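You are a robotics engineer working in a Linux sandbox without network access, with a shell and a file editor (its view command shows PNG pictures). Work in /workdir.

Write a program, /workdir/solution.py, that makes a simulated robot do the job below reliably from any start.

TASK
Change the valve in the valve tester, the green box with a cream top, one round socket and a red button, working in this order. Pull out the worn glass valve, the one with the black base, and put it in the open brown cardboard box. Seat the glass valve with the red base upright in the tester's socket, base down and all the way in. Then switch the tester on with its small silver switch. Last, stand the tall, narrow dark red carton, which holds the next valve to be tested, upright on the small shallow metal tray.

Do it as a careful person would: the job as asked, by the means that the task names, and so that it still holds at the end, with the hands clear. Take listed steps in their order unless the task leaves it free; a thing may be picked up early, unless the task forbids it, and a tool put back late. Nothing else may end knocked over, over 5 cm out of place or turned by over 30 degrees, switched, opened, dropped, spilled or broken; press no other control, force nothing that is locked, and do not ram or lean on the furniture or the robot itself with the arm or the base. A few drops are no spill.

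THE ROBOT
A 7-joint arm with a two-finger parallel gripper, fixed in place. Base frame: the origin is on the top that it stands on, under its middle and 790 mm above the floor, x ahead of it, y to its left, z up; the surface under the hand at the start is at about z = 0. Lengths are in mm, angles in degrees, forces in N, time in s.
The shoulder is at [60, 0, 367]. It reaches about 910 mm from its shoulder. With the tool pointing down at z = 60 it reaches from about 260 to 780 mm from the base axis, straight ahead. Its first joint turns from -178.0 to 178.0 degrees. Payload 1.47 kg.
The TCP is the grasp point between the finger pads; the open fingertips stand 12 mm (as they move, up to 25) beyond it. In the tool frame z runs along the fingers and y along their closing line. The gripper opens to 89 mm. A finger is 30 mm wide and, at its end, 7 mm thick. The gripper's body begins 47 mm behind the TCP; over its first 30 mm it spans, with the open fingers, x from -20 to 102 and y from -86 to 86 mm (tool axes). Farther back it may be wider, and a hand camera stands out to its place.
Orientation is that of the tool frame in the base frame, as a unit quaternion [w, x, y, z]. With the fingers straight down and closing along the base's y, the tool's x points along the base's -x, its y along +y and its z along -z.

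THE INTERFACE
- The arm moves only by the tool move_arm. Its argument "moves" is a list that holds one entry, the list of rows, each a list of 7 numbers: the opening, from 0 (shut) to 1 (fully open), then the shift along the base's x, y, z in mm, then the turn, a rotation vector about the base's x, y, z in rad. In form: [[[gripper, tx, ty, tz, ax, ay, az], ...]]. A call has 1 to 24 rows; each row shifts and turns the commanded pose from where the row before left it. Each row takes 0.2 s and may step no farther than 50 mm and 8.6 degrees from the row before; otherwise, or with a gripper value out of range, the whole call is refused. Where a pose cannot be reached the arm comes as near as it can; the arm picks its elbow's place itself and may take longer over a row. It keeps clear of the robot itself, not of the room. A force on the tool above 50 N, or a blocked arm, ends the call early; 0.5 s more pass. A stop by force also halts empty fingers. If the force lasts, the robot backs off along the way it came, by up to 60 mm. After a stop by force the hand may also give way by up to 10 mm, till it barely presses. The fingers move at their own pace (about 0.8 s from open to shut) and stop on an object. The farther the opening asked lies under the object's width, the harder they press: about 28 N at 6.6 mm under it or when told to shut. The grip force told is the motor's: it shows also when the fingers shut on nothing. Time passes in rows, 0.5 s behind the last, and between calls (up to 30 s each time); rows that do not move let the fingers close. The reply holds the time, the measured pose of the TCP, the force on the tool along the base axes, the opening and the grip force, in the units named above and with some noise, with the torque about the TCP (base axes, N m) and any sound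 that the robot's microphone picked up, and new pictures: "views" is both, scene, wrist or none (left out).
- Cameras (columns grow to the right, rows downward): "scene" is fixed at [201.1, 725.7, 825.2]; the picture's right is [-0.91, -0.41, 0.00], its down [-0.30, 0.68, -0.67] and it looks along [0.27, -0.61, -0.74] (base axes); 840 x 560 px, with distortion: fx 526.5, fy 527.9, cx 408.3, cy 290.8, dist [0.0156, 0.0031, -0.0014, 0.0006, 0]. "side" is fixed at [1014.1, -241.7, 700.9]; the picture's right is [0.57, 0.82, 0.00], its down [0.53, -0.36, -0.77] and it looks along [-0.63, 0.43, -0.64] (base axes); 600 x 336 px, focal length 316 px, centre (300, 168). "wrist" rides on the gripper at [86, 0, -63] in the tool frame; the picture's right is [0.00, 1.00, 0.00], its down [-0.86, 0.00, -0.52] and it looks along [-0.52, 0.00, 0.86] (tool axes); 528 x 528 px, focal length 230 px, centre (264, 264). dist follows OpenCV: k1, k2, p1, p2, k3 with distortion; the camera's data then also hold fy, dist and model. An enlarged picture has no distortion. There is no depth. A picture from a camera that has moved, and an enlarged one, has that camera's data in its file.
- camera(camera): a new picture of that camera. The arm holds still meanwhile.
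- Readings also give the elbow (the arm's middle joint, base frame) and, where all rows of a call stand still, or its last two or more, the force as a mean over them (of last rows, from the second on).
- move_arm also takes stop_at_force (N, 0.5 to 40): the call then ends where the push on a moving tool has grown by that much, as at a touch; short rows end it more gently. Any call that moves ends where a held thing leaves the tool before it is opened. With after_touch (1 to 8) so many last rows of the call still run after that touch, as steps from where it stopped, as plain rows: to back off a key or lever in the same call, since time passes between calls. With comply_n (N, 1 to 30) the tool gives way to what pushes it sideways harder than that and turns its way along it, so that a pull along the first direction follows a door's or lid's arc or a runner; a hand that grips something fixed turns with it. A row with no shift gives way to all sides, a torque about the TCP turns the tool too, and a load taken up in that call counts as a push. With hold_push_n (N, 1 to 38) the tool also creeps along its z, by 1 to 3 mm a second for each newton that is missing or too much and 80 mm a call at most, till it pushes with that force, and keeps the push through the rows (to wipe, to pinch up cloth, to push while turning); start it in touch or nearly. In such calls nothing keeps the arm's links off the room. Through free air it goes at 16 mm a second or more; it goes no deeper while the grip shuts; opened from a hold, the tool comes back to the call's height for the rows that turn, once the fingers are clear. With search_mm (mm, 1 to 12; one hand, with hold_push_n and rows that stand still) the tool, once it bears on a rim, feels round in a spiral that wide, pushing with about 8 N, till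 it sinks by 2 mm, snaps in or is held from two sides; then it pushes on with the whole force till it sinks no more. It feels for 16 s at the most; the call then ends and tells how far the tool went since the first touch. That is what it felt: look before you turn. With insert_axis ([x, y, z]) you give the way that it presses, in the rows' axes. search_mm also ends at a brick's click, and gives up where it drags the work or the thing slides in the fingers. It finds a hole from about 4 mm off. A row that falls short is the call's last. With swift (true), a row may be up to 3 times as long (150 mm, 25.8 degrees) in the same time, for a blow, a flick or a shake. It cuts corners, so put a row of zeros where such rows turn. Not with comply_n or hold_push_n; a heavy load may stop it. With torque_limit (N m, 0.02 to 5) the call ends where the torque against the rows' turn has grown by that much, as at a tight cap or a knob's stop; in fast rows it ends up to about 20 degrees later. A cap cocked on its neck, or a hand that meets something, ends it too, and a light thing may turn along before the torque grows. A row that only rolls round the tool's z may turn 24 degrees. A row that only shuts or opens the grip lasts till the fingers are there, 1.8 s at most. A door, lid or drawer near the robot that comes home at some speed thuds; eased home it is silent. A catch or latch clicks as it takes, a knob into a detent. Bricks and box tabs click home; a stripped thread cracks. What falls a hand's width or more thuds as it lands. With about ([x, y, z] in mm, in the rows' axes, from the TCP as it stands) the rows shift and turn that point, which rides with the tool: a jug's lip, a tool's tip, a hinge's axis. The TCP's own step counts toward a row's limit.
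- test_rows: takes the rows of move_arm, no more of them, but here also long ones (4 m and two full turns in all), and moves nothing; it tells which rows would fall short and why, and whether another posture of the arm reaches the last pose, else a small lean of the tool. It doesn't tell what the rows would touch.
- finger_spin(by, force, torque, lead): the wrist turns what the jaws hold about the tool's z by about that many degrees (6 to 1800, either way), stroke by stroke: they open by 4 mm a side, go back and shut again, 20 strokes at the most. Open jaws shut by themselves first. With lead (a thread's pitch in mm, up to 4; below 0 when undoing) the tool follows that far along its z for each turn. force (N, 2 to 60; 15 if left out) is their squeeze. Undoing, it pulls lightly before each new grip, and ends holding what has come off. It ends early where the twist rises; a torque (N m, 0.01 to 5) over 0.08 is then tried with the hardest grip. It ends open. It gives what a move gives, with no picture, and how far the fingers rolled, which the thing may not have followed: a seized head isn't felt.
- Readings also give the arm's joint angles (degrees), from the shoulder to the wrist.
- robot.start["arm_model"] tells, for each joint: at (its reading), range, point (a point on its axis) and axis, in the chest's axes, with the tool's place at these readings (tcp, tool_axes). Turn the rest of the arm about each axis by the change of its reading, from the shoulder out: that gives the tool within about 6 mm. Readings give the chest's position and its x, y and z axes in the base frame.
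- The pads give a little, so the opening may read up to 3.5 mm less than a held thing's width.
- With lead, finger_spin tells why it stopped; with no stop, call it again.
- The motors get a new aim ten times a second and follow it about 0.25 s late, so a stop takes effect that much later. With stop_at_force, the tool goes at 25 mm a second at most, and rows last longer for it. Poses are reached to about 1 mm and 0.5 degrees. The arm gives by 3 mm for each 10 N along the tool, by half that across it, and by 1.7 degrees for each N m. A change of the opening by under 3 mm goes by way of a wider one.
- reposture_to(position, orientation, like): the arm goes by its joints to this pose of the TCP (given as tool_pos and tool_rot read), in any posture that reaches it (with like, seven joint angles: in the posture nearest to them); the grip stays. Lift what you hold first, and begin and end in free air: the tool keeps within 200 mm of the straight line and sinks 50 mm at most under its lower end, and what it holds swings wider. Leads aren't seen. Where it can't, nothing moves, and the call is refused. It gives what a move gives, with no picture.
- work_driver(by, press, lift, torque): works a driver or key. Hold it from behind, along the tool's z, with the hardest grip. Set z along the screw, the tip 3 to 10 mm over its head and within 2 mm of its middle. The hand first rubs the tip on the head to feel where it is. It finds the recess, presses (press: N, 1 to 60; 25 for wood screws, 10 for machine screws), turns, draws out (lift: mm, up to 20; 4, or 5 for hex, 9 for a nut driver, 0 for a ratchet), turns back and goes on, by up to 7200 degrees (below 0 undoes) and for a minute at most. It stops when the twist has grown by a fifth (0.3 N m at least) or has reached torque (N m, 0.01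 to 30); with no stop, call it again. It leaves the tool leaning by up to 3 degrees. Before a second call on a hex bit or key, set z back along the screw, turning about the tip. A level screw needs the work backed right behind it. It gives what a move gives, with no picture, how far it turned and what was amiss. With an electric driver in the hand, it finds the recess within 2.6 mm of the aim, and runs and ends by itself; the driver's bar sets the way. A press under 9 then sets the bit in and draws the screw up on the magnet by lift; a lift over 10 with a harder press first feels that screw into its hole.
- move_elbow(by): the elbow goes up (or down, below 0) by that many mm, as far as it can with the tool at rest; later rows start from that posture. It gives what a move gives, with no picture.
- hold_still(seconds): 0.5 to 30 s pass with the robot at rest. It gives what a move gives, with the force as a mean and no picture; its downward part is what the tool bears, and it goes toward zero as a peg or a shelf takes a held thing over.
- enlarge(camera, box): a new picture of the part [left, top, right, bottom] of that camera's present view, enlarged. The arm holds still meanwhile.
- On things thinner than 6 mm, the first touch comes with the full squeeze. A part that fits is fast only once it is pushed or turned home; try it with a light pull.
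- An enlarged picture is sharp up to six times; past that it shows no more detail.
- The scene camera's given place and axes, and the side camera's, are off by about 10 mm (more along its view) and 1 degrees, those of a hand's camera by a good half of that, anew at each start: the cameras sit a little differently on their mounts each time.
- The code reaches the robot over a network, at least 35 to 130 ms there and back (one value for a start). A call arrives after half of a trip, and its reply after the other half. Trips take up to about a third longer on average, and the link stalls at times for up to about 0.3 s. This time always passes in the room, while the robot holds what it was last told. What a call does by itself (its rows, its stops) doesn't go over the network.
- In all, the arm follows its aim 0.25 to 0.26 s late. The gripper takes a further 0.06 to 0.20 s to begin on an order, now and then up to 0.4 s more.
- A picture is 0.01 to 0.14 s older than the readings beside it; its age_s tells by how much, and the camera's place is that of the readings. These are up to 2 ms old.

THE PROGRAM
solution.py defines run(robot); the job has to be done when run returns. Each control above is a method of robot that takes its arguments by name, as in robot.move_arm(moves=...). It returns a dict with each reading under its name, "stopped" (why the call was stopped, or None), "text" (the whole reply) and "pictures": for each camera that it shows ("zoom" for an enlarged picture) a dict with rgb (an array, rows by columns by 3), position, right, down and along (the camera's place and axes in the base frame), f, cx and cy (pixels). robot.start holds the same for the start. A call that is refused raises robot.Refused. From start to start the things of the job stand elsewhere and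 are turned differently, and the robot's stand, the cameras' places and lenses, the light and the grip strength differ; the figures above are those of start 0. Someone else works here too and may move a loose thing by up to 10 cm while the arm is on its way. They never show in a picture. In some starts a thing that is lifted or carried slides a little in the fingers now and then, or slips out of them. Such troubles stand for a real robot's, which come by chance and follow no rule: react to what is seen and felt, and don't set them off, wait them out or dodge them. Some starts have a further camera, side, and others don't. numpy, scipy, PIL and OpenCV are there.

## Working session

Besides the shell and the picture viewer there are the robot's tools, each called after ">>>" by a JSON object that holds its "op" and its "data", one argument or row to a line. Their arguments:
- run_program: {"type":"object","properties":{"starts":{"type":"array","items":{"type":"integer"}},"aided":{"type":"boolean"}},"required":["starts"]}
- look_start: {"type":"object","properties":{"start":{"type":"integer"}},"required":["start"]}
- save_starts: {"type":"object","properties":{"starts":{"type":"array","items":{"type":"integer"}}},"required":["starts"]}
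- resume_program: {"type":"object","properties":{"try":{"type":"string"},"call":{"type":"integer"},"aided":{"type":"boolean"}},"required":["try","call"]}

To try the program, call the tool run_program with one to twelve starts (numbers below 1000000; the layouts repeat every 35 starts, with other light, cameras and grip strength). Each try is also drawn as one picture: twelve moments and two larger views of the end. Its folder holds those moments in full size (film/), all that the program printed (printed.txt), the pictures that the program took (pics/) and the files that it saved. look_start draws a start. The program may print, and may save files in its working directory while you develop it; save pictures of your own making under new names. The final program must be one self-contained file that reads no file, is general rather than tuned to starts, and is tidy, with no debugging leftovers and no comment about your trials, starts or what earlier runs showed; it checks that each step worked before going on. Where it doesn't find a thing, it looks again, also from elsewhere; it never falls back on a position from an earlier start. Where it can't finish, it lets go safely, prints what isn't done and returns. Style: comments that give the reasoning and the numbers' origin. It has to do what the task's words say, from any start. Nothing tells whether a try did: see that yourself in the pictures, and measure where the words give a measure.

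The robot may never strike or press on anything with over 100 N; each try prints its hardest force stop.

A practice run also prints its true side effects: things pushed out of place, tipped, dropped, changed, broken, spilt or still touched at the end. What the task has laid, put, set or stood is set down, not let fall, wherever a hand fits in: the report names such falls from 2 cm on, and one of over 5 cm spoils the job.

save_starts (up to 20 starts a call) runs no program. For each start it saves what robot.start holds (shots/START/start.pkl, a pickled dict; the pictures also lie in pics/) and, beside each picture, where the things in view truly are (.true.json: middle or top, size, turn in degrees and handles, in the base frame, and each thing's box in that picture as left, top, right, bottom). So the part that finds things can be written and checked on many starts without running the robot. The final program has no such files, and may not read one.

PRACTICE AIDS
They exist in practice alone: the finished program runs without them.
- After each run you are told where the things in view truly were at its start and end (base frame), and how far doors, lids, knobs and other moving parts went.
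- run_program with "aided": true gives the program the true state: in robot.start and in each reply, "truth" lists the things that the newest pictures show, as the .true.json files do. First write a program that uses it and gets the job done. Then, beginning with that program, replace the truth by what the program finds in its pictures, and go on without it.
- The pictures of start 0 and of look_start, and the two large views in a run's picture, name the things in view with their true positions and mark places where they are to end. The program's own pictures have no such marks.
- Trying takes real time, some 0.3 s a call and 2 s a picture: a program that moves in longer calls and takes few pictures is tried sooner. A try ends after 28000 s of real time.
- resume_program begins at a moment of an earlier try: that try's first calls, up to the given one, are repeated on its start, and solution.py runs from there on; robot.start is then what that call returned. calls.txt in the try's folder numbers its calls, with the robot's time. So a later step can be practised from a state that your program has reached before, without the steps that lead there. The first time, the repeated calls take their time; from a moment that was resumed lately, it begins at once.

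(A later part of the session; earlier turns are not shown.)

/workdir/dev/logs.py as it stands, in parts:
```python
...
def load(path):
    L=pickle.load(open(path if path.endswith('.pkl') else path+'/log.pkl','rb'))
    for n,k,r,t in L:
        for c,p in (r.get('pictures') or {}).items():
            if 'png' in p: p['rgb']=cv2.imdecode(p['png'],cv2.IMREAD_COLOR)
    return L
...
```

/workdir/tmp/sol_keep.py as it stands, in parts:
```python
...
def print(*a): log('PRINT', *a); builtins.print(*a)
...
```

```bash
cd /workdir; cat src/b_vision.py src/c_looks.py
```

```text
# ---------------------------------------------------------------- pictures

class Mount:
    """Where the hand camera sits on the tool. The given place is off by a centimetre or so; `fix` corrects it."""

    def __init__(self, arm):
        given = self.first_picture = arm.reply["pictures"]["wrist"]
        self.given_place = arm.axes.T @ (np.array(given["position"]) - arm.place)
        self.given_axes = arm.axes.T @ np.column_stack([given[name] for name in ("right", "down", "along")])
        self.correct(np.zeros(6))
        self.bench_tint = np.zeros(2)

    def correct(self, fix):
        """fix: a shift in mm and a turn in degrees, both in the camera's own axes."""
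        self.fix = np.array(fix)
        self.place = self.given_place + self.given_axes @ self.fix[:3]
        self.axes = self.given_axes @ turn(self.fix[3:])


class View:
    """One picture of the hand camera, tied to the tool's pose as it was read."""

    def __init__(self, picture, arm, mount):
        self.rgb, self.focal = np.asarray(picture["rgb"]), picture["f"]
        self.centre = np.array([picture["cx"], picture["cy"]]) - 0.5
        self.tool_place, self.tool_axes, self.mount = arm.place, arm.axes, mount
        self.hidden = hand_outline(arm.width)
        self.maps = {}

    @property
    def place(self):
        return self.tool_place + self.tool_axes @ self.mount.place

    @property
    def axes(self):
        return self.tool_axes @ self.mount.axes

    def project(self, points):
        local = (points - self.place) @ self.axes
        return self.centre + self.focal * local[..., :2] / np.maximum(local[..., 2:], 1.0)

    def rays(self, pixels):
        local = (pixels - self.centre) / self.focal
        return local @ self.axes[:, :2].T + self.axes[:, 2]

    def map(self, feature):
        """A per-pixel feature of the picture, NaN where the robot's own hand hides the scene. The last is kept."""
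        if feature not in self.maps:
            values = feature(self).astype(np.float32)
            values[self.hand_mask()] = np.nan
            self.maps = {feature: values}
        return self.maps[feature]

    def hand_mask(self):
        mask = np.zeros(self.rgb.shape[:2], np.uint8)
        for corners in self.hidden:
            pixels = self.project(self.tool_place + corners @ self.tool_axes.T)
            cv2.fillConvexPoly(mask, cv2.convexHull(np.clip(pixels, -9999, 9999).astype(np.int32)), 1)
        return mask > 0

    def sample(self, feature, points):
        return sample(self.map(feature), self.project(points))


def sample(image, pixels):
    flat = pixels.reshape(-1, 2).astype(np.float32)
    padded = np.concatenate([flat, np.zeros((-len(flat) % 1024 or 1024, 2), np.float32)]).reshape(-1, 1024, 2)
    values = cv2.remap(image, padded, None, cv2.INTER_LINEAR, borderValue=(np.nan,) * 4)
    return values.reshape((-1,) + image.shape[2:])[:len(flat)].reshape(pixels.shape[:-1] + image.shape[2:])


def cuboid(low, high):
    return np.array([(x, y, z) for x in (low[0], high[0]) for y in (low[1], high[1]) for z in (low[2], high[2])], float)


def hand_outline(opening):
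    """Convex solids (tool axes) that cover the parts of the hand which its own camera sees."""
    half, tip = opening / 2, fingertip(opening)
    solids = [cuboid((-24, -70, -75), (26, 70, -43))]
    for side in (-1, 1):
        pad = cuboid((-17, side * (half + 1.5), tip + 2), (17, side * (half + 10), tip - 42))
        link = np.concatenate([cuboid((-19, side * (half + 2), tip - 24), (19, side * (half + 22), tip - 45)),
                               cuboid((-19, side * 12, -45), (19, side * (0.75 * half + 56), -50))])
        solids += [pad, link]
    return solids


def ramp(values, low, high):
    return np.clip((values - low) / (high - low), 0, 1)


def brightness(view):
    """Logarithmic, so that an edge is as strong in the arm's shadow as in the light."""
    return np.log(view.rgb.mean(2) + 8.0)


def rectangle(centre, size, z, spacing=6.0, trim=3.0):
    """Points round a level rectangle, anticlockwise from above, with the direction of the edge at each."""
    points, along = [], []
    for quarter in range(4):
        ahead, length, reach = compass(90 * quarter + 90), size[1 - quarter % 2], size[quarter % 2] / 2
        for s in np.linspace(trim - length / 2, length / 2 - trim, max(2, int(length / spacing))):
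            points.append(np.array([*centre, z]) + reach * compass(90 * quarter) + s * ahead)
            along.append(ahead)
    return np.array(points), np.array(along)


def placed(points, spot):
    """Points of a thing's own frame, for the thing standing at spot = (x, y, yaw)."""
    return points @ turn_z(spot[2]).T + [spot[0], spot[1], 0.0]


def edge_pixels(view, points, along):
    """Pixels of edge points and the picture's normals there, which point to the right of `along` (outward)."""
    pixels = view.project(points)
    ahead = unit(view.project(points + along) - pixels)
    return pixels, np.column_stack([-ahead[:, 1], ahead[:, 0]])


def find_edges(image, pixels, normals, reach, least, grain):
    """Along each normal, the nearby place where the image falls most steeply: (offset in pixels, found)."""
    count = int(2 * reach / grain) + 3
    steps = np.arange(-count, count + 1) * grain / 2
    tangents = normals[:, None, ::-1] * [1, -1]
    line = pixels[:, None] + normals[:, None] * steps[:, None]
    profile = sum(sample(image, line + aside * grain * tangents) for aside in (-1, 0, 1)) / 3
    fall = np.nan_to_num(profile[:, :-4] - profile[:, 4:], nan=-1.0)
    steps = steps[2:-2]
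    peak = np.argmax((fall * (1 - 0.3 * (steps / (reach + 1)) ** 2))[:, 1:-1], 1) + 1
    before, at, after = (fall[np.arange(len(fall)), peak + k] for k in (-1, 0, 1))
    fine = np.clip((after - before) / np.maximum(4 * at - 2 * before - 2 * after, 1e-6), -1, 1)
    return steps[peak] + fine * (steps[1] - steps[0]), (at > least) & (before > 0) & (after > 0)


def fit_edges(views, feature, outline, start, spread, reaches, least, slack):
    """Adjusts parameters till the edges that `outline(parameters, view)` draws lie on edges in the pictures.

    `spread` says how far each parameter may plausibly be from `start`; the search narrows through `reaches`
    (pixels). Returns the parameters and the share of the visible outline that lies within `slack` pixels of an
    edge. That share is taken for the worst direction, since a straight edge says nothing about a shift along it.
    """
    start, spread, steps = np.array(start, float), np.array(spread, float), np.zeros(len(start))
    for reach in reaches:
        targets, visible = [], []
        for view in views:
            pixels, normals = outline(start + steps * spread, view)
            offset, found = find_edges(view.map(feature), pixels, normals, reach, least, max(1.0, slack / 2))
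            targets.append((found, normals[found], (pixels + normals * offset[:, None])[found]))
            visible.append(normals[np.isfinite(sample(view.map(feature), pixels))])

        def misfit(trial):
            gaps = [np.sum((outline(start + trial * spread, view)[0][found] - goal) * normals, 1)
                    for view, (found, normals, goal) in zip(views, targets)]
            return np.concatenate(gaps + [trial])

        result = least_squares(misfit, steps, loss="cauchy", f_scale=max(slack, reach / 2) / 2, max_nfev=12)
        steps = result.x
    borne_out = np.concatenate([normals for _, normals, _ in targets])[np.abs(result.fun[:-len(start)]) < slack]
    ways = np.array([compass(angle)[:2] for angle in range(0, 180, 15)]).T
    share = np.sum((borne_out @ ways) ** 2, 0) / (np.sum((np.concatenate(visible) @ ways) ** 2, 0) + 1)
    return start + steps * spread, share.min()


# ---------------------------------------------------------------- the lie of the bench

def tint(view):
    """Red and blue against green, as logarithms and with the bench as zero: the same in light and shadow."""
    logs = np.log(cv2.GaussianBlur(view.rgb.astype(np.float32), (0, 0), 0.6) + 6.0)
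    return logs[..., ::2] - logs[..., 1:2] - view.mount.bench_tint


def texture(view):
    """What two pictures of the same spot share: colour, and brightness less the slow change that shadows bring."""
    light = cv2.GaussianBlur(brightness(view), (0, 0), 0.6)
    return np.dstack([light - cv2.GaussianBlur(light, (0, 0), 5), view.map(tint)])


def level_points(view, pixels, z):
    rays = view.rays(pixels)
    return view.place + rays * ((z - view.place[2]) / np.minimum(rays[..., 2], -1e-3))[..., None]


def stereo_points(view, others):
    """Plane-sweep stereo at half size: the edge points for which one height clearly matches the others best."""
    eye = view.place[2]
    heights = eye - 1 / np.linspace(1 / (eye + 20), 1 / max(eye - 250, 0.42 * eye), 64)
    corners = np.float32([[100, 100], [400, 100], [400, 400], [100, 400]])
    own = view.map(texture)[:440:2, ::2]
    change = sum(np.abs(cv2.Sobel(own, -1, dx, 1 - dx)).sum(2) for dx in (0, 1))
    rows, columns = np.nonzero(np.nan_to_num(change) > 0.8)
    own = np.nan_to_num(own, nan=9.0)
    costs = np.zeros((len(others), len(heights), len(rows)), np.float32)
    for cost, other in zip(costs, others):
        image = np.nan_to_num(other.map(texture), nan=-9.0)
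        for level, z in enumerate(heights):
            warp = cv2.getPerspectiveTransform(corners / 2, np.float32(other.project(level_points(view, corners, z))))
            seen = cv2.warpPerspective(image, warp, own.shape[1::-1], flags=cv2.INTER_LINEAR | cv2.WARP_INVERSE_MAP,
                                       borderValue=(-9.0,) * 3)
            gap = np.minimum(cv2.transform(cv2.absdiff(own, seen), np.ones((1, 3))), 0.5)
            cost[level] = cv2.blur(gap, (3, 3))[rows, columns]
    costs = np.sort(costs, 0)[:2].mean(0)
    best = costs.argmin(0)
    rival = np.where(np.abs(np.arange(len(heights))[:, None] - best) > 4, costs, 9).min(0)
    sure = (costs.min(0) < 0.75 * rival) & (best < len(heights) - 1)
    return level_points(view, 2.0 * np.column_stack([columns, rows])[sure], heights[best[sure]])


def height_at(heights, points):
    return ndimage.map_coordinates(heights, np.moveaxis((points - GROUND[0, 0]) / CELL, -1, 0)[:2], order=0)


def relief(views):
    """The height of whatever stands on each cell of GROUND, from points that three pictures agree on."""
    shape = GROUND.shape[:2] + (54,)
    votes, hit = np.zeros(shape, np.uint8), np.zeros(shape, bool)
    for view in views:
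        others = sorted(views, key=lambda other: np.linalg.norm(other.place - view.place))[1:5]
        cells = np.rint((stereo_points(view, others) - GROUND[0, 0]) / CELL).astype(int)
        own = np.zeros(shape, bool)
        own[tuple(cells[((cells >= 0) & (cells < shape)).all(1)].T)] = True
        hit |= own
        votes += ndimage.maximum_filter(own, 3)
    heights = ((hit & (votes >= 3)) * np.arange(shape[2]) * CELL).max(2)
    # Plain faces give stereo nothing to match. Round tall things, where the hand could meet such a face, a place
    # counts as solid too if it looks unlike the bench from all sides.
    tall = ndimage.binary_opening(heights > 160, iterations=2)
    if tall.any():
        near = ndimage.distance_transform_edt(~tall) * CELL < 90
        levels = np.arange(CELL, heights[tall].max(), CELL)
        seen = np.array([view.sample(coloured, GROUND[near][:, None] + levels[:, None] * UP) for view in views])
        solid = (np.nansum(1 - seen, 0) < 1.0) & (np.isfinite(seen).sum(0) >= 4)
        heights[near] = np.maximum(heights[near], np.cumprod(solid, 1).sum(1) * CELL)
    return heights


# ---------------------------------------------------------------- how things look

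def redness(view):
    """1 on red paint. Wood, card and orange plastic lack blue against green and so drop out."""
    red, blue = view.map(tint).transpose(2, 0, 1)
    return ramp(red - 1.5 * np.abs(blue), 0.2, 0.45)


def balanced(view):
    """Red, green and blue, scaled so that the bench is grey, in units of 40 grey levels."""
    scale = 40 * np.exp([view.mount.bench_tint[0], 0, view.mount.bench_tint[1]])
    return (cv2.GaussianBlur(view.rgb.astype(np.float32), (0, 0), 0.7) / scale).transpose(2, 0, 1)


def blush(view):
    """Redness in plain grey levels, for edges: blur doesn't shift these, and dark parts bring in no noise."""
    red, green, blue = balanced(view)
    return red - green - 1.5 * np.maximum(green - blue, 0)


def ochre(view):
    """The same for brown card."""
    red, green, blue = balanced(view)
    return red - blue - np.abs(red + blue - 2 * green)


def cardboard(view):
    """1 on brown card, whose tint is about (0.25, -0.27), and up to (0.4, -0.45) deep inside the box."""
    red, blue = view.map(tint).transpose(2, 0, 1)
    return ramp(red, 0.05, 0.2) * ramp(-blue, 0.08, 0.22) * ramp(np.abs(red + blue + 0.03), 0.26, 0.14)


def light(view):
    """1 on the palest tenth of the picture, as the cream panel is, and 0 on the bench or anything darker."""
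    level = brightness(view)
    return ramp(level - np.median(level[:350]), 0.2, 0.7)


def coloured(view):
    return ramp(np.linalg.norm(view.map(tint), axis=2), 0.1, 0.2)


def darkness(view):
    return -brightness(view)


def patch(centre, size, z, spacing=4.0):
    xs, ys = (np.linspace(c - s / 2, c + s / 2, int(s / spacing) + 1) for c, s in zip(centre, size))
    return np.stack(np.meshgrid(xs, ys, [z]), -1).reshape(-1, 3)


def circle(radius, z, angles=range(0, 360, 15)):
    """Points of a level circle, with the anticlockwise direction at each."""
    return np.array([radius * compass(a) + z * UP for a in angles]), np.array([compass(a + 90) for a in angles])


class Plan:
    """The pictures laid onto level planes, to score a thing's look at every place of a stretch of bench at once."""

    CELL = 3.0

    def __init__(self, views, heights, low, high):
        self.views, self.heights, self.layers = views, heights, {}
        self.grid = np.stack(np.meshgrid(*(np.arange(a, b, self.CELL) for a, b in zip(low, high)), indexing="ij"), -1)
        self.yaw = 0.0

    def layer(self, feature, z):
        """A feature of the pictures at height z or, for a pair of numbers, whether the relief lies between them."""
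        if (feature, z) not in self.layers:
            points = np.dstack([self.grid, np.full(self.grid.shape[:2], z)])
            if isinstance(feature, tuple):
                values = np.abs(height_at(self.heights, points) - np.mean(feature))[None] <= np.ptp(feature) / 2
            else:
                values = np.array([view.sample(feature, points) for view in self.views])
            self.layers[feature, z] = np.float32(np.nansum(values, 0) / np.maximum(np.isfinite(values).sum(0), 1))
        return self.layers[feature, z]

    def at(self, feature, points):
        """The feature's mean over a few points of about one height."""
        cells = (points[:, :2] - self.grid[0, 0]) / self.CELL
        return ndimage.map_coordinates(self.layer(feature, 5 * round(points[:, 2].mean() / 5)), cells.T, order=1).mean()

    def mean(self, feature, points):
        """For a thing at each place and at self.yaw: the feature's mean over these points of its own frame."""
        cells = np.rint(placed(points, (0, 0, self.yaw))[:, :2] / self.CELL).astype(int)
        reach = np.abs(cells).max()
        kernel = np.zeros((2 * reach + 1,) * 2, np.float32)
        np.add.at(kernel, tuple((cells + reach).T), 1 / len(cells))
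        return cv2.filter2D(self.layer(feature, points[0, 2]), -1, kernel, borderType=cv2.BORDER_CONSTANT)

    def open_views(self, thing):
        """The pictures in which nothing stands in front of the thing's lower part."""
        views = []
        for view in self.views:
            sight = np.linspace(thing.foot + 10 * UP, view.place, 60)
            sight = sight[~thing.covers(sight, 15)]
            if (height_at(self.heights, sight) < sight[:, 2] + 15).all():
                views.append(view)
        return views

    def best(self, score, yaws, count=8):
        """The likeliest few spots (x, y, yaw), at least 30 mm apart, with their scores."""
        scores = []
        for self.yaw in yaws:
            scores.append(score(self.mean))
        turn, top = np.argmax(scores, 0), np.max(scores, 0)
        for _ in range(count):
            cell = np.unravel_index(top.argmax(), top.shape)
            yield np.array([*self.grid[cell], yaws[turn[cell]]]), top[cell]
            top[np.linalg.norm(self.grid - self.grid[cell], axis=2) < 30] = 0
```

```bash
cd /workdir; cat src/d_things.py
```

```text
# ---------------------------------------------------------------- the things of the job

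SPINS = np.arange(-150, 151, 10.0)  # the tool's yaw against the arm's heading; the last joint allows a little more


def within(corners, points):
    """Which points lie within the corners' convex hull, seen from above."""
    outline = cv2.convexHull(np.float32(corners[:, :2]))[:, 0]
    sides = np.roll(outline, -1, 0) - outline
    away = points[..., None, :2] - outline
    return (sides[:, 0] * away[..., 1] - sides[:, 1] * away[..., 0] >= 0).all(-1)


class Thing:
    """Something of known shape and size. `foot` is the middle of its underside and `axes` its own frame, z up."""

    name, size = "", (0, 0, 0)
    # Its outline is an edge in `feature` of at least `least`, within `slack` mm of the model's. Where it stands,
    # more than the share `sure` of that outline shows; beside it, one or two sides match at the most.
    feature, least, slack, sure = None, 0.15, 0.8, 0.45
    yaws, lowest, small = [0], 0, False  # the turns to try; its least height in the relief; whether to enlarge it
    play = (8, 8, 0, 0, 0, 8)  # how far a fit may shift and turn it; it stays on the surface that it stands on
    vouched = False  # set where a search from several sides found it at a place that a single look had doubted

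    def __init__(self, foot, axes):
        self.foot, self.axes = np.array(foot, float), np.array(axes, float)

    @property
    def yaw(self):
        return bearing(self.axes[:, 0])

    @property
    def middle(self):
        return self.at([0, 0, self.size[2] / 2])

    @property
    def upright(self):
        return self.axes[2, 2] > 0.95

    def at(self, points):
        return self.foot + np.asarray(points, float) @ self.axes.T

    def local(self, points):
        return (points - self.foot) @ self.axes

    def out_of(self, place, axes):
        """The same thing in the base frame, if it is given in the frame that has this place and these axes."""
        return type(self)(place + axes @ self.foot, axes @ self.axes)

    def into(self, place, axes):
        return self.out_of(-place @ axes, axes.T)

    def corners(self, margin=0.0):
        x, y, z = self.size
        return cuboid((-x / 2 - margin, -y / 2 - margin, -margin), (x / 2 + margin, y / 2 + margin, z + margin))

    def parts(self):
        """Cuboids (centre, size) in its own frame that the hand keeps off."""
        return [((0, 0, self.size[2] / 2), self.size)]

    def blocks(self):
        return [(self.at(centre), self.axes, size) for centre, size in self.parts()]

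    def covers(self, points, margin):
        """Which of these points lie under or over the thing, or within the margin of that."""
        return within(self.at(self.corners(margin)), points)

    @classmethod
    def find(cls, plan):
        """The best of the likely spots whose outline the pictures bear out and whose height is right, or None."""
        best, best_mark = None, 0.0
        for spot, score in plan.best(cls.score, cls.yaws):
            if score < 0.12:
                break
            thing = cls([*spot[:2], 0], turn_z(spot[2]))
            views = plan.open_views(thing)
            if views and np.percentile(np.append(plan.heights[thing.covers(GROUND, 0)], 0), 85) >= cls.lowest:
                thing, share = thing.fitted(views)
                if share > cls.sure and score * share ** 2 > best_mark:
                    best, best_mark = thing, score * share ** 2
        return best

    def silhouette(self, view, corners, spacing):
        """Points along the outline that a convex solid with these corners has in the picture, evenly spread there."""
        pixels = view.project(self.at(corners))
        ring = cv2.convexHull(np.float32(pixels), clockwise=True, returnPoints=False)[:, 0]
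        points, along = [], []
        for a, b in zip(ring, np.roll(ring, -1)):
            count = np.linalg.norm(pixels[b] - pixels[a]) / (spacing * self.scale(view))
            shares = np.linspace(0.08, 0.92, int(np.clip(count, 2, 60)))
            points += [corners[a] + share * (corners[b] - corners[a]) for share in shares]
            along += [unit(corners[b] - corners[a])] * len(shares)
        return np.array(points), np.array(along)

    def scale(self, view):
        """Pixels for each millimetre at its distance."""
        return view.focal / np.linalg.norm(self.middle - view.place)

    def fitted(self, views, play=None, frame=np.eye(3), reach=7.0):
        """A copy moved onto the edges in these pictures, and the share of its outline that was borne out.

        `play` (mm, degrees) is along and about the axes of `frame`; `reach` is in mm.
        """
        def moved(change):
            return type(self)(self.foot + frame @ change[:3], turn(frame @ change[3:]) @ self.axes)

        edges = {view: self.edges(view) for view in views}

        def outline(change, view):
            thing, (points, along) = moved(change), edges[view]
            return edge_pixels(view, thing.at(points), along @ thing.axes.T)

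        per_mm = max(self.scale(view) for view in views)
        slack = max(1.5, self.slack * per_mm)
        reaches = np.maximum(reach * per_mm * np.array([1, 0.6, 0.3, 0.15]), 1.5 * slack)
        change, share = fit_edges(views, type(self).feature, outline, np.zeros(6), play or self.play, reaches,
                                  self.least, slack)
        return moved(change), share


class Place(Thing):
    """Somewhere to set a thing down. spots() gives rows of x, y, z, the lean allowed and the cost of the spot."""

    # The hand comes and leaves `hover` above its lowest pose. A touch that comes over `leeway` mm early is a touch
    # on the rim.
    floor, rim, hover, leeway = 0.0, 0.0, 70.0, 7.0

    def askew(self, attitudes):
        """The cost of each of these attitudes (axes) of the thing that is set down."""
        return 0.0


class Tester(Place):
    """Its frame: the middle of the panel, x to the right and y to the back for someone reading the panel."""

    name, size, feature, yaws = "valve tester", (200, 170, 60), brightness, range(0, 360, 6)
    sure, floor, rim = 0.4, 60.0, 14.0
    SOCKET = np.array([30, 25, 64.0])  # the floor of the socket, which is 36 mm wide inside
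    SWITCH = np.array([-70, -40, 60.0])  # the lever's pivot
    DISPLAY = patch((45, -45), (62, 15), 60, 1.5)

    @staticmethod
    def score(mean):
        """A pale panel with a dark edge, a dark display and a red button."""
        panel = np.concatenate([patch((-45, 30), (85, 85), 60, 8), patch((0, -68), (170, 10), 60, 8),
                                patch((78, 25), (20, 90), 60, 8)])
        return (mean(light, panel) * (1 - mean(light, rectangle((0, 0), (206, 176), 60)[0]))
                * (1 - mean(light, Tester.DISPLAY)) * mean(redness, patch((-20, -50), (12, 8), 65)))

    def edges(self, view):
        (panel, around), (display, along) = rectangle((0, 0), (190, 160), 60), rectangle((45, -45), (74, 24), 60)
        return np.concatenate([panel, display]), np.concatenate([around, -along])

    def parts(self):
        """Its case, socket, switch and button."""
        return [((0, 0, 30), self.size), ((30, 25, 69), (42, 42, 18)), ((-70, -40, 72), (14, 28, 26)),
                ((-20, -50, 64), (28, 22, 10))]

    def spots(self):
        return np.array([[*self.at(self.SOCKET), 0, 0]])

    def holds(self, valve):
        return valve.upright and np.linalg.norm(self.local(valve.foot) - self.SOCKET) < 7

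    def is_on(self, view):
        """Its display then shows orange figures: about 1 in ochre, against under 0.3 when it is dark."""
        return np.percentile(np.nan_to_num(view.sample(ochre, self.at(self.DISPLAY))), 90) > 0.5

    def calibrated(self, views):
        """Fits the panel's place and the camera's seat on the hand together, and corrects the mount.

        The panel is a flat pattern of known size, so pictures from several sides tell the two apart. The last
        parameter is how far blur makes pale parts spread, in pixels.
        """
        mount, (points, along) = views[0].mount, self.edges(None)

        def outline(parameters, view):
            if not np.array_equal(mount.fix, parameters[3:9]):
                mount.correct(parameters[3:9])
            pixels, normals = edge_pixels(view, placed(points, parameters), along @ turn_z(parameters[2]).T)
            return pixels + parameters[9] * normals, normals

        best, share = fit_edges(views, brightness, outline, [*self.foot[:2], self.yaw, *mount.fix, 0.6],
                                (20, 20, 5, 6, 6, 12, 0.7, 0.7, 0.7, 0.5), (12, 8, 4, 2, 2), 0.15, 1.5)
        mount.correct(best[3:9] if share > self.sure else np.zeros(6))
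        for view in views:
            view.maps.clear()
        if share <= self.sure:
            raise Trouble("the valve tester isn't seen well")
        return Tester([*best[:2], 0], turn_z(best[2]))


class Lamp(Thing):
    """The work lamp over the tester (shade and arm, in the tester's frame). It hangs above the hand camera's view."""

    def parts(self):
        return [((0, -44, 560), (130, 130, 100)), ((-150, 25, 580), (300, 200, 50))]


class Box(Place):
    """Open at the top, 200 by 160 mm inside; its flaps hang down outside."""

    name, size, feature, yaws = "cardboard box", (248, 208, 100), ochre, range(0, 180, 5)
    least, slack, floor, rim, hover, leeway = 0.08, 3.0, 6.0, 94.0, 115.0, 30.0

    @staticmethod
    def score(mean):
        return (mean(cardboard, patch((0, 0), (190, 150), 100, 10)) * mean(cardboard, rectangle((0, 0), (204, 164), 100)[0]) ** 2
                * (1 - mean(cardboard, rectangle((0, 0), (230, 190), 100)[0])))

    def edges(self, view):
        """The rim, wherever the flaps don't stand out beyond it in the picture."""
        rim = cuboid((-108, -88, 100), (108, 88, 100))[::2]
        points, along = self.silhouette(view, np.concatenate([rim, cuboid((-124, -104, 25), (124, 104, 25))[::2]]), 8)
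        return points[points[:, 2] > 99], along[points[:, 2] > 99]

    def parts(self):
        walls = []
        for side in (-1, 1):
            walls += [((side * 104, 0, 50), (8, 176, 100)), ((0, side * 84, 50), (216, 8, 100)),
                      ((side * 114, 0, 32), (20, 176, 64)), ((0, side * 94, 32), (216, 20, 64))]
        return walls

    def spots(self):
        """Best in the middle and upright. A valve leaning by 12 degrees still rights itself; beyond, it is laid."""
        floor = patch((0, 0), (150, 110), self.floor, 11)
        return np.array([[*self.at(point), lean, np.hypot(*point[:2]) / 20 + cost]
                         for point in floor for lean, cost in ((0, 0), (12, 12), (30, 40), (90, 45), (-90, 45))])

    def holds(self, thing):
        return (np.abs(self.local(thing.middle)) < (100, 80, 70)).all()

    def is_filled(self, view):
        """Whether something other than card shows on its floor, at least as large as a valve's base (750 sq mm)."""
        return 16 * np.sum(view.sample(cardboard, self.at(patch((0, 0), (180, 140), self.floor, 4))) < 0.3) > 750


class Tray(Place):
    name, size, feature, yaws = "metal tray", (94, 70, 14), brightness, range(0, 180, 5)
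    least, slack, sure, floor, rim, hover = 0.1, 1.6, 0.58, 2.0, 12.0, 90.0

    @staticmethod
    def score(mean):
        """A low ring in the relief, grey within. Its rim shines: on each side it is brighter than the bench outside."""
        sides = [mean(brightness, patch(middle, size, 14, 3))
                 - mean(brightness, patch(middle + 6 * unit(np.array(middle, float)), size, 14, 3))
                 for middle, size in (((44, 0), (0, 60)), ((-44, 0), (0, 60)), ((0, 32), (84, 0)), ((0, -32), (84, 0)))]
        return (np.prod(ramp(np.array(sides), -0.05, 0.5), 0) ** 0.25 * mean((10, 25), rectangle((0, 0), (90, 66), 14, 4)[0])
                * (1 - mean(coloured, patch((0, 0), (70, 46), 2))) ** 2)

    def edges(self, view):
        return rectangle((0, 0), self.size[:2], 14, 3)

    def spots(self):
        return np.array([[*self.at([x, 0, self.floor]), 0, abs(x) / 2] for x in (0, -12, 12)])

    def askew(self, attitudes):
        """Square with the tray, the carton has most room on it."""
        return 0.15 * np.abs(wrap(bearing(attitudes[..., 0]) - self.yaw, 90))

    def holds(self, thing):
        return thing.upright and (np.abs(self.local(thing.at(thing.corners()))[:, :2]) < (47, 35)).all()


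class Bench(Place):
    """Bare bench between the things of the job, where a thing can be stood up, turned or left."""

    name, leeway = "bench", np.inf  # it has no rim, so any touch will do

    def __init__(self, room, item):
        near = item.middle * [1, 1, 0]
        super().__init__(near, turn_z(room.linkage.heading(near)))
        things = [thing for kind, thing in room.things.items() if kind not in (Lamp, type(item))]
        known = np.concatenate([[near]] + [thing.at(thing.corners()) for thing in things])
        # The bench is convex, so it extends under all that lies between things that stand on it.
        bare = within(known, GROUND) & (ndimage.maximum_filter(room.heights, 17) < 10)
        for thing in things:
            bare &= ~thing.covers(GROUND, 45)
        self.bare = GROUND[::4, ::4][bare[::4, ::4]]
        self.costs = np.linalg.norm(self.bare - near, axis=1) / 100 + (100 - room.gap(self.bare + 100 * UP, type(item))) / 5

    def spots(self):
        """Upright if at all possible; else lying, and then not again where there was no room to stand it up."""
        laying = np.where(np.linalg.norm(self.bare - self.foot, axis=1) < 70, 80, 60)
        rows = [[*spot, lean, cost + extra * bool(lean)] for spot, cost, extra in zip(self.bare, self.costs, laying)
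                for lean in (0, 90, -90)]
        return np.reshape(rows, (-1, 5))

    def askew(self, attitudes):
        """What lies with its top away from the robot is the easiest to stand up with the next grip."""
        return -20 * attitudes[..., 2] @ self.axes[:, 0]


class Item(Thing):
    """Something to be carried: `width` across where it is gripped, and within `radius` of its long axis."""

    width, radius = 0.0, 0.0
    slopes, fallen_play = (0,), None  # how steeply it may lie propped on something, and how freely it is then fitted

    @property
    def opening(self):
        """The fingers' opening for coming down round it. What has fallen tends to lie close to other things."""
        if self.upright:
            return self.width + 26
        return self.width * np.abs(unit(np.cross(UP, self.axes[:, 2])) @ self.axes).sum() + 14

    def gripped(self, place, axes):
        """In the axes of a tool that has shut on it there; the fingers centre it and turn it square."""
        held = self.into(place, axes)
        across, along = np.array([0, 1, 0]), unit(held.axes[:, 2] * [1, 0, 1])
        return type(self)(held.middle * [1, 0, 1] - along * self.size[2] / 2,
                          np.column_stack([np.cross(across, along), across, along]))

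    def spheres(self):
        """They reach 10 mm beyond the foot, since it may slide that far in the fingers on the way."""
        return np.array([[*self.at([0, 0, z]), self.radius] for z in np.linspace(self.radius - 10, self.size[2] - self.radius, 5)])

    def grip_yaws(self, heading):
        return heading + SPINS

    def grips(self, heading):
        """Groups of (poses, costs); all poses of a group hold the thing in the same way.

        A deep grip leaves most length to slide along. A slight lean outward suits the arm, and turns the camera
        toward the thing.
        """
        if not self.upright:
            yield from self.lying_grips(heading)
            return
        yaws = self.grip_yaws(heading)
        for depth, shallow in ((28, 0), (19, 6), (10, 14), (2, 24)):
            for pitch, awkward in ((10, 0), (20, 0.5), (0, 1), (28, 2), (-10, 3), (36, 4), (45, 7)):
                poses = np.array([[*self.at([0, 0, self.size[2] - depth]), yaw, pitch] for yaw in yaws])
                yield poses, shallow + awkward + np.abs(yaws - heading) / 40

    def lying_grips(self, heading):
        """The hand leans so that a quarter turn about the closing line stands the thing up, or else stays steep.

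        Best is a grip near the top end with the fingertips just over what it lies on; in a tight spot they only
        reach past its axis.
        """
        toward_top, half = bearing(self.axes[:, 2]), self.size[0] / 2
        holds = np.array([[*self.at([0, 0, self.size[2] - back]) - below * UP, abs(back - 25) / 4 + half - below]
                          for back in (15, 25, 35, 50, 65) for below in (half - 3.5, 4)])
        for side, pitch in ((0, -25), (180, 60), (0, -33), (180, 48), (0, -15), (0, 0), (180, 0), (0, 20), (180, 20)):
            # How far the fingers' lower corners hang under the TCP.
            hang = fingertip(self.width) * np.cos(np.radians(pitch)) + 15 * abs(np.sin(np.radians(pitch)))
            spin = wrap(toward_top + side - heading)
            poses = np.array([[*hold[:3] + hang * UP, heading + spin, pitch] for hold in holds])
            yield poses, holds[:, 3] + abs(spin) / 40

    @classmethod
    def find_fallen(cls, plan, room):
        """Standing or lying anywhere: a blob of its size that is new in the relief, with its colours and outline."""
        new = (room.gap(GROUND + plan.heights[..., None] * UP) > 12) & within(plan.grid.reshape(-1, 2), GROUND)
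        labels, count = ndimage.label(ndimage.binary_closing(new))
        guesses = []
        for blob in (labels == label for label in range(1, count + 1)):
            if not 12 <= blob.sum() <= 350:
                continue
            cells = GROUND[blob]
            middle = cells.mean(0)
            floor = max([0] + [thing.floor for thing in room.things.values()
                               if isinstance(thing, Place) and thing.covers(middle, 0)])
            if np.percentile(plan.heights[blob], 80) - floor > 0.65 * cls.size[2]:
                guesses += [cls(middle + floor * UP, turn_z(yaw)) for yaw in cls.yaws[::3]]
            # The blob lacks whatever part is plain or lies close to another thing, so it may be off to either end.
            along = np.linalg.eigh(np.cov(cells.T))[1][:, 2]
            middle += along * np.percentile((cells - middle) @ along, [2, 98]).mean() + floor * UP
            for way in (along, -along):
                for slope in cls.slopes:
                    axes = np.column_stack([UP, np.cross(way, UP), way]) @ turn([0, slope, 0])
                    foot = middle + (np.abs(axes[2]) @ cls.size * UP - cls.size[2] * axes[:, 2]) / 2
                    guesses += [cls(foot + off * way, axes) for off in (0, -10, 10)]
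        fits = [guess.fitted(plan.views, None if guess.upright else cls.fallen_play, reach=10.0)
                for guess in guesses if guess.likeness(plan) > 0.2]
        thing, share = max(fits, key=lambda fit: fit[1] * fit[0].likeness(plan), default=(None, 0))
        return thing if share > cls.sure else None

    def shows(self, plan, feature, z, aside=0.0):
        """The feature's mean in the pictures at this height on its long axis, or aside of that."""
        return plan.at(feature, self.at(patch((0, aside), (8, 8), z)))


class Carton(Item):
    name, size, feature, yaws = "dark red carton", (38, 38, 95), blush, range(0, 90, 8)
    least, slack, lowest, width, radius = 0.08, 1.2, 75, 38.0, 26.0
    slopes, fallen_play = (0, 20, 45), (8, 8, 6, 10, 10, 10)

    @staticmethod
    def score(mean):
        return (mean(redness, patch((0, 0), (30, 30), 95)) * mean(redness, patch((0, 0), (26, 26), 55))
                * mean(redness, patch((0, 0), (26, 26), 10)) * (1 - mean(redness, rectangle((0, 0), (48, 48), 95, 4)[0])))

    def edges(self, view):
        """Between the fingers its top lies in the hand's shadow, so the side toward the camera stands out as well."""
        corners = self.corners()
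        points, along = self.silhouette(view, corners, 2.5)
        if np.linalg.norm(self.at([0, 0, 95]) - view.place) < 130:
            side = self.silhouette(view, corners[np.argsort(corners[:, :2] @ self.local(view.place)[:2])[4:]], 2.5)
            upper = side[0][:, 2] > 94
            points, along = np.concatenate([points, side[0][upper]]), np.concatenate([along, side[1][upper]])
        return points, along

    def likeness(self, plan):
        return self.shows(plan, redness, 50)

    def righted(self, views):
        """The same carton with its ends told apart: two faces have a white band 33 mm from the foot."""
        band = []
        for face in map(turn_z, (0, 90, 180, 270)):
            points = self.at(np.array([[(19, y, z) for y in (-10, 10)] for z in (95 - 33, 33)]) @ face.T)
            band += [np.subtract(*view.sample(redness, points).mean(1)) for view in views
                     if unit(self.local(view.place) - 19 * face[:, 0]) @ face[:, 0] > 0.15]
        return self if np.nansum(band) >= 0 else Carton(self.at([0, 0, 95]), self.axes * [1, -1, -1])

    def grip_yaws(self, heading):
        return heading + wrap(self.yaw + 90 * np.arange(4) - heading)


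class Valve(Item):
    """A base 31 mm wide and 21 high under a glass 28 mm wide."""

    size, small, width, radius = (31, 31, 81), True, 28.0, 16.0

    @property
    def play(self):
        """Standing, it looks the same however it is turned."""
        return (8, 8, 0, 0, 0, 0 if self.upright else 8)

    def edges(self, view):
        """Clear glass shows little outline, so these are mainly the base's."""
        if not self.upright:
            return self.silhouette(view, np.concatenate([circle(15.5, z)[0] for z in (0, 21)]), 1.5)
        eye = self.local(view.place)
        # The near foot of the glass is an edge that faces inward.
        points, along = circle(14.1, 21, bearing(eye) + np.arange(-75, 76, 5))
        return tuple(np.concatenate(part) for part in zip((points, -along), *self.lines(eye)))

    @classmethod
    def find_on(cls, tester, heights):
        """Glass has no colour to go by; a valve on the tester is known as the thing of its height there."""
        high = tester.covers(GROUND, 10) & (heights > 110) & (heights < 165)
        labels, count = ndimage.label(ndimage.binary_closing(high))
        if count == 0:
            return None
        blob = labels == 1 + np.argmax(np.bincount(labels.ravel())[1:])
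        middle, socket = GROUND[blob].mean(0), tester.at(Tester.SOCKET)
        if blob.sum() < 5:
            return None
        return cls(socket if np.linalg.norm((middle - socket)[:2]) < 14 else middle + 60 * UP, np.eye(3))


class RedValve(Valve):
    name, feature, least, lowest = "valve with the red base", blush, 0.08, 40

    @staticmethod
    def score(mean):
        return (mean(redness, circle(12, 10)[0]) * (1 - mean(redness, circle(23, 10)[0])) ** 2
                * (1 - mean(redness, patch((0, 0), (12, 12), 55))))

    def likeness(self, plan):
        return self.shows(plan, redness, 10) * (1 - self.shows(plan, redness, 65))

    def lines(self, eye):
        """The base's near lower edge, its far upper edge, and its two sides, whose spacing tells its distance."""
        near, graze = bearing(eye), np.degrees(np.arccos(15.5 / max(15.5, np.hypot(*eye[:2]))))
        yield circle(15.5, 0, near + np.arange(-75, 76, 5))
        yield circle(15.5, 20, near + np.r_[70:150:5, 215:295:5])
        for side in (-1, 1) if graze > 60 else ():
            points = 15.3 * compass(near + side * graze) + np.arange(1, 20)[:, None] * UP
            yield points, np.tile(side * UP, (len(points), 1))


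class WornValve(Valve):
    name, feature, least, slack, sure = "valve with the black base", darkness, 0.05, 0.7, 0.5

    @classmethod
    def find(cls, plan):
        return None

    def edges(self, view):
        """Lying, its glass shows too, as a little darker than the ground under it."""
        points, along = super().edges(view)
        if self.upright:
            return points, along
        glass = np.concatenate([circle(radius, z)[0] for radius, z in ((14, 22), (14, 68), (10, 77), (4, 81))])
        more, ahead = self.silhouette(view, glass, 1.5)
        return np.concatenate([points, more[more[:, 2] > 24]]), np.concatenate([along, ahead[more[:, 2] > 24]])

    def likeness(self, plan):
        """All along, it is 0.3 to 0.7 darker than the bench beside it; only its middle line may shine."""
        dark = np.array([[self.shows(plan, darkness, z, aside) for aside in (-24, -10, 10, 24)] for z in (10, 40, 65)])
        contrast = dark[:, 1:3].mean(1) - dark[:, ::3].min(1)
        return ramp(contrast.min(), 0, 0.4) * (1 - self.shows(plan, coloured, 10))

    def lines(self, eye):
        """The base's side mirrors the panel; what stands out is its upper rim and the silvered dome."""
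        yield circle(15.4, 20, bearing(eye) + np.arange(-110, 111, 5))
        yield circle(12.4, 68, bearing(eye) + np.arange(70, 291, 5))
```

```bash
cd /workdir; cat dev/tail.py dev/t_sw.py dev/logs.py dev/st.py dev/t_disp.py; cat solution.py | head -60
```

```text
# ======== DEV ONLY
import pickle, time, traceback, builtins
np.set_printoptions(precision=1, suppress=True, linewidth=200)
_LOG = []
def log(*a): _LOG.append(' '.join(str(x) for x in a))
def print(*a): log('PRINT', *a); builtins.print(*a)
class Rec:
    def __init__(s, robot): s.r = robot; s.start = robot.start; s.Refused = robot.Refused; s.log = [('start', {}, robot.start, 'start')]; s.stack = ['']; s.truth = robot.start.get('truth', []); s.clock = 0
    def __getattr__(s, n):
        def f(**k):
            r = getattr(s.r, n)(**k); s.log.append((n, k, r, s.stack[-1])); s.clock = r.get('clock', s.clock)
            if r.get('pictures'): s.truth = r.get('truth', [])
            if r.get('stopped'): log('    STOP', len(s.log) - 1, r['stopped'][:90], r.get('tool_pos'), r.get('force'), r.get('width'))
            snd = [l for l in r.get('text', '').split('\n') if 'sound' in l]
            if snd: log('    SOUND', len(s.log) - 1, snd)
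            return r
        return f
    def save(s):
        for n, k, r, t in s.log:
            for c, p in (r.get('pictures') or {}).items():
                if 'rgb' in p: p['png'] = cv2.imencode('.png', p.pop('rgb'))[1]
        pickle.dump(s.log, open('log.pkl', 'wb')); open('trace.txt', 'w').write('\n'.join(_LOG) + '\n')
_TN = {'Box': 'mailing carton', 'Carton': 'boxed power valve', 'Tray': 'parts tray', 'RedValve': 'power valve', 'WornValve': 'power valve', 'Tester': 'valve tester socket'}
def _fmt(x, rb=None):
    if isinstance(x, type): return x.__name__
    if isinstance(x, Thing):
        o = '%s%s y%.0f t%.0f' % (type(x).__name__, x.foot, x.yaw, np.degrees(np.arccos(np.clip(x.axes[2, 2], -1, 1))))
        c = [t for t in (rb.truth if rb else []) if t['name'] == _TN.get(type(x).__name__)]
        if c:
            m = x.at(Tester.SOCKET) if isinstance(x, Tester) else x.middle
            t = min(c, key=lambda t: np.linalg.norm(np.array(t.get('centre', t.get('top'))) - m)); o += ' err%s tt%s' % (m - t.get('centre', t.get('top')), t.get('tilt'))
        return o
    if isinstance(x, tuple): return '(' + ', '.join(_fmt(y, rb) for y in x) + ')'
    if isinstance(x, (float, np.floating)): return '%.2f' % x
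    if isinstance(x, (Plan, View, list)): return type(x).__name__
    return str(x)
def _trace(rb, cls, name, quiet=False, after=None):
    f = getattr(cls, name)
    def g(self, *a, **k):
        tag = name + ''.join('_' + x.__name__ for x in a[:1] if isinstance(x, type)); rb.stack.append(tag); t = time.process_time(); i = len(rb.log); out = '!'
        try:
            out = f(self, *a, **k); return out
        finally:
            rb.stack.pop()
            if not quiet: log('[%d-%d t%.0f c%.1f] %s(%s) -> %s %s' % (i, len(rb.log) - 1, rb.clock, time.process_time() - t, name, ', '.join(_fmt(x) for x in a), _fmt(out, rb), after(self, *a) if after else ''))
    setattr(cls, name, g)
_run = run
def run(robot):
    rb = Rec(robot); t0 = time.time()
    for n in ('survey', 'recognise', 'confirm', 'plan_take', 'take', 'put', 'switch_on', 'back_off'): _trace(rb, Job, n)
    for n in ('look_at', 'need'): _trace(rb, Job, n, quiet=True)
    _trace(rb, Job, 'check_grip', after=lambda j: _fmt(j.arm.held.out_of(j.arm.place, j.arm.axes), rb) if j.arm.held else '')
    _trace(rb, Job, 'lower', after=lambda j, p, pl: '%s gap %.0f' % (j.arm.place - p[:3], j.room.clearance(p[None], hand_spheres(50))[0]))
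    ft = Thing.fitted
    def fitted(self, views, *a, **k):
        r = ft(self, views, *a, **k)
        if rb.stack[-1].startswith(('confirm', 'recog')) and (len(views) == 1 or r[1] > .3): log('      fit %.2f' % r[1], _fmt(r[0], rb))
        if rb.stack[-1] == 'check_grip': _G.append(r)
        if len(_G) == 18: b = max(_G, key=lambda x: x[1]); log('      grip first %.2f best %.2f' % (_G[0][1], b[1]), _fmt(b[0], rb)); _G.clear()
        return r
    _G = []; Thing.fitted = fitted
    on = Tester.is_on
    def is_on(self, view): log('      display %.2f' % np.percentile(np.nan_to_num(view.sample(ochre, self.at(self.DISPLAY))), 90)); return on(self, view)
    Tester.is_on = is_on
    if 'HOOK' in globals(): HOOK(rb)
    try: _run(rb)
    except Exception: log(traceback.format_exc()); builtins.print(traceback.format_exc()[-900:])
    finally: log('real %.0f clock %.0f' % (time.time() - t0, rb.clock)); rb.save()
import glob,pickle,numpy as np,re,sys
back=np.array([np.cos(np.radians(-45)),np.sin(np.radians(-45)),0]); right=np.array([-.7071,-.7071,0])
from scipy.spatial.transform import Rotation as R
for d in sorted(sum((glob.glob('/workdir/runs/'+p) for p in sys.argv[1:]),[])):
    try: L=pickle.load(open(d+'/log.pkl','rb'))
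    except Exception as e: continue
    tr=open(d+'/trace.txt').read(); disp=re.findall(r'display (\S+)',tr)
    sw=[t for n,k,r,_ in L for t in r.get('truth',[]) if t['name']=='valve tester power switch']
    piv=np.array(sw[0]['pivot']) if sw else np.array([756.6,64,60.])
    out=[]
    for i,(n,k,r,t) in enumerate(L):
        if t=='switch_on' and k.get('stop_at_force',0) in (5,6,7,8,12):
            w,x,y,z=r['tool_rot']; A=R.from_quat([x,y,z,w]).as_matrix(); tip=np.array(r['tool_pos'])+25*A[:,2]-piv
            out.append('%s%d[%.1f %.1f %.1f F%.1f]'%('S' if r.get('stopped') else '-',k['stop_at_force'],tip@back,tip@right,tip[2],np.array(r['force'])@back))
    print(d.split('/')[-1],' '.join(out),disp,'p%.0f'%np.degrees(np.arcsin(A[:,2]@back)))
import sys,pickle,cv2,numpy as np; sys.path.insert(0,'/workdir/dev')
from mont import mont
def load(path):
    L=pickle.load(open(path if path.endswith('.pkl') else path+'/log.pkl','rb'))
    for n,k,r,t in L:
        for c,p in (r.get('pictures') or {}).items():
            if 'png' in p: p['rgb']=cv2.imdecode(p['png'],cv2.IMREAD_COLOR)
    return L
if __name__=='__main__':
    L=load(sys.argv[1]); out,cols,scale=sys.argv[2],int(sys.argv[3]),float(sys.argv[4]); pat=sys.argv[5:]
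    ims=[];lab=[]
    for i,(n,k,r,t) in enumerate(L):
        if pat and not any(t.startswith(p) or str(i)==p for p in pat): continue
        for c,p in (r.get('pictures') or {}).items():
            if t=='start' and not pat: continue
            ims.append(p['rgb'][...,::-1].copy()); lab.append(f'{i} {t}')
    cv2.imwrite(out,mont(ims,cols,scale,lab))
"""offline job state after the survey of a logged run (cached)"""
from t_grip import *
class Fake:
    class Refused(Exception): pass
    def __init__(s,start): s.start=start
def state(path):
    r=setup(path); job=Job(Fake(r.L[0][2])); job.mount=r.mount; f=f'/workdir/tmp/st_{r.name}.pkl'
    if os.path.exists(f):
        h,th=pickle.load(open(f,'rb')); job.room.set_fixtures(h)
        for n,(foot,axes) in th.items(): job.things[globals()[n]]=globals()[n](foot,axes)
    else:
        sv=r.views('survey')[:12]; t=Tester([*r.panel[:2],0],turn_z(r.panel[2])).fitted(sv)[0]
        job.things[Lamp]=Lamp(t.foot,t.axes); plan=Plan(sv,relief(sv),GROUND[0,0,:2],GROUND[-1,-1,:2]); job.room.set_fixtures(plan.heights); job.room.note(t)
        for k in (Box,Tray,Carton,RedValve,WornValve): job.recognise(k,plan)
        pickle.dump((job.room.heights,{k.__name__:(v.foot,v.axes) for k,v in job.things.items()}),open(f,'wb'))
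    return r,job
def scan(r,idx,place):
    vs=[v for v in r.V if v.i in idx]; return Plan(vs,relief(vs),np.array(place[:2])-200.,np.array(place[:2])+200.)
def hmap(job,extra=()):
    im=cv2.applyColorMap(np.uint8(np.clip(job.room.heights*2,0,255)),cv2.COLORMAP_TURBO)[::-1,::-1]; im=cv2.resize(im,None,fx=4,fy=4,interpolation=cv2.INTER_NEAREST)
    for t in list(job.things.values())+list(extra):
        if isinstance(t,Lamp): continue
        c=t.at(t.corners()); px=np.column_stack([(902.5-c[:,1])*.8,(1002.5-c[:,0])*.8]); cv2.polylines(im,[cv2.convexHull(px.astype(np.int32))],True,(255,255,255),1)
    return im
from pv import *
ims=[]
for path in RUNS+['/workdir/runs/006_start13']:
    r=Run(path); bench(r); te=Tester([*r.panel[:2],0],turn_z(r.panel[2])); o=[]
    for v in r.views('tester')[1:2]+r.views('over_socket','over_switch','switched'):
        x=v.sample(ochre,te.at(patch((45,-45),(64,16),60,1))); b=v.sample(brightness,te.at(patch((45,-45),(64,16),60,1)))
        o.append('%s seen %.2f ochre %.2f tester %.2f'%(v.tag,np.isfinite(x).mean(),np.nanpercentile(x,90) if np.isfinite(x).any() else -1,te.fitted([v])[1]))
    v=r.views('switched')[0]; ims.append(ortho(v,r.panel,(220,190),60,.7))
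    v=r.views('after_red')[0]; th,sh=RedValve(te.at(Tester.SOCKET),np.eye(3)).fitted([v]); o.append('red %.2f %s'%(sh,(th.foot-te.at(Tester.SOCKET))[:2]))
    print(r.name[4:],' | '.join(o))
cv2.imwrite('/workdir/tmp/m1.png',mont(ims,4,1))
import numpy as np
from scipy.spatial.transform import Rotation as R
back=np.array([.7071,-.7071,0]); UP=np.array([0,0,1.]); piv=np.array([756.6,64,60.])
def run(robot):
    def go(d,n=1,tag='',**k):
        r=robot.move_arm(moves=[[[0,*(np.array(d)/n),0,0,0]]*n],**k); s=r['stopped']
        r=robot.move_arm(moves=[[[0]*7]*3],views='wrist')
        w,x,y,z=r['tool_rot']; A=R.from_quat([x,y,z,w]).as_matrix(); tip=np.array(r['tool_pos'])+25*A[:,2]-piv
        print(tag,'tip %.1f %.1f F %.1f %.1f'%(tip@back,tip[2],np.array(r['force'])@back,r['force'][2]),[t['now'] for t in r['truth'] if t['name']=='valve tester power switch'],'STOP' if s else '')
        return s
    go(9*back,3)
    for i in range(11):
        if go(2*back,2,'push',stop_at_force=6): break
    for i in range(6): go(-2*back,1,'back')
```

```bash
cd /workdir; python3 - <<'E'
import json,glob
for f in sorted(glob.glob('shots/0/*/*.true.json')+glob.glob('shots/0/*.true.json'))[:1]:
    for t in json.load(open(f)):
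        if 'switch' in str(t): print(t)
E
ls runs | tail -12; python3 dev/t_sw.py '020_*' '019_*'; cat runs/021*/printed.txt | head -30
```

```text
019_start46
019_start48
019_start81
020_start11
020_start140
020_start143
020_start147
020_start150
020_start154
020_start157
020_start81
021_start11
019_start11 -12[-6.6 -0.1 16.1 F0.6] -5[-3.6 0.6 15.0 F0.1] ['1.04'] p0
019_start140 -12[-9.8 -0.2 12.6 F-0.4] S5[-7.2 -0.8 12.1 F-0.5] ['1.10'] p-0
019_start151 -12[-6.8 0.2 16.5 F0.8] -5[-4.3 0.9 15.1 F-0.4] ['1.10'] p0
019_start46 -12[-7.3 -0.0 16.2 F0.6] -5[-3.3 0.2 15.3 F-2.3] ['1.09'] p-0
019_start48 -12[-7.2 0.5 15.9 F-0.6] S5[-3.7 0.6 15.0 F-0.8] ['1.18'] p0
019_start81 -12[-6.5 -0.4 15.8 F1.8] S5[-4.4 -0.2 15.3 F0.7] ['1.13'] p-0
020_start11 -12[-6.8 -1.2 16.2 F0.2] S5[-4.5 -0.6 15.4 F-0.6] -12[-6.5 -0.1 15.8 F1.1] S6[-4.3 0.2 15.2 F-0.7] ['0.42', '0.52'] p-0
020_start140 -12[-8.7 0.2 16.5 F0.6] -5[-3.1 0.8 15.1 F0.2] ['1.13'] p0
020_start143 -12[-7.3 -0.4 16.0 F1.1] S5[-5.0 -0.2 15.4 F-1.1] ['1.38'] p0
020_start147 -12[-8.9 -0.1 13.2 F0.2] S5[-6.7 1.1 12.9 F-0.4] ['0.97'] p-0
020_start150 -12[-9.7 -0.2 16.5 F0.4] -5[-2.6 -0.2 15.4 F1.4] ['1.23'] p0
020_start154 -12[-7.9 -0.1 16.3 F0.2] -5[-2.7 -0.4 15.3 F-1.3] ['1.37'] p-0
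020_start157 -12[-7.4 -0.8 16.0 F1.3] S5[-4.2 0.1 15.1 F-0.8] -12[-9.5 -0.3 16.6 F0.8] -6[-3.9 -0.4 15.1 F0.4] ['0.11', '0.96'] p-0
020_start81 -12[-7.2 -1.6 16.3 F0.1] S5[-6.6 0.1 13.3 F-1.6] ['1.13'] p-0
 tip -23.2 13.8 F -1.5 0.1 [0.6] 
push tip -20.8 14.8 F -0.8 1.6 [3.1] 
push tip -19.5 15.4 F -1.0 2.8 [7.2] 
push tip -16.4 15.8 F -0.7 3.9 [14.3] 
push tip -14.1 16.1 F -1.2 3.0 [19.3] 
push tip -11.8 16.5 F -1.1 3.7 [24.5] 
push tip -8.9 16.3 F -0.1 2.3 [32.0] 
push tip -7.3 16.5 F 0.2 4.5 [35.6] 
push tip -6.4 14.4 F 0.4 -0.8 [49.3] 
push tip -5.6 14.8 F -3.3 -0.2 [50.0] 
push tip -5.6 14.8 F -7.0 2.5 [50.0] 
push tip -5.5 14.9 F -8.7 3.6 [50.0] 
back tip -5.5 14.9 F -7.3 4.2 [50.0] 
back tip -5.5 14.9 F -3.8 2.0 [50.0] 
back tip -7.4 13.5 F 0.2 0.7 [50.0] 
back tip -8.8 13.6 F -0.5 0.1 [50.0] 
back tip -11.2 13.4 F 0.5 -0.5 [50.0] 
back tip -13.2 13.7 F -0.4 0.1 [50.0] 
```

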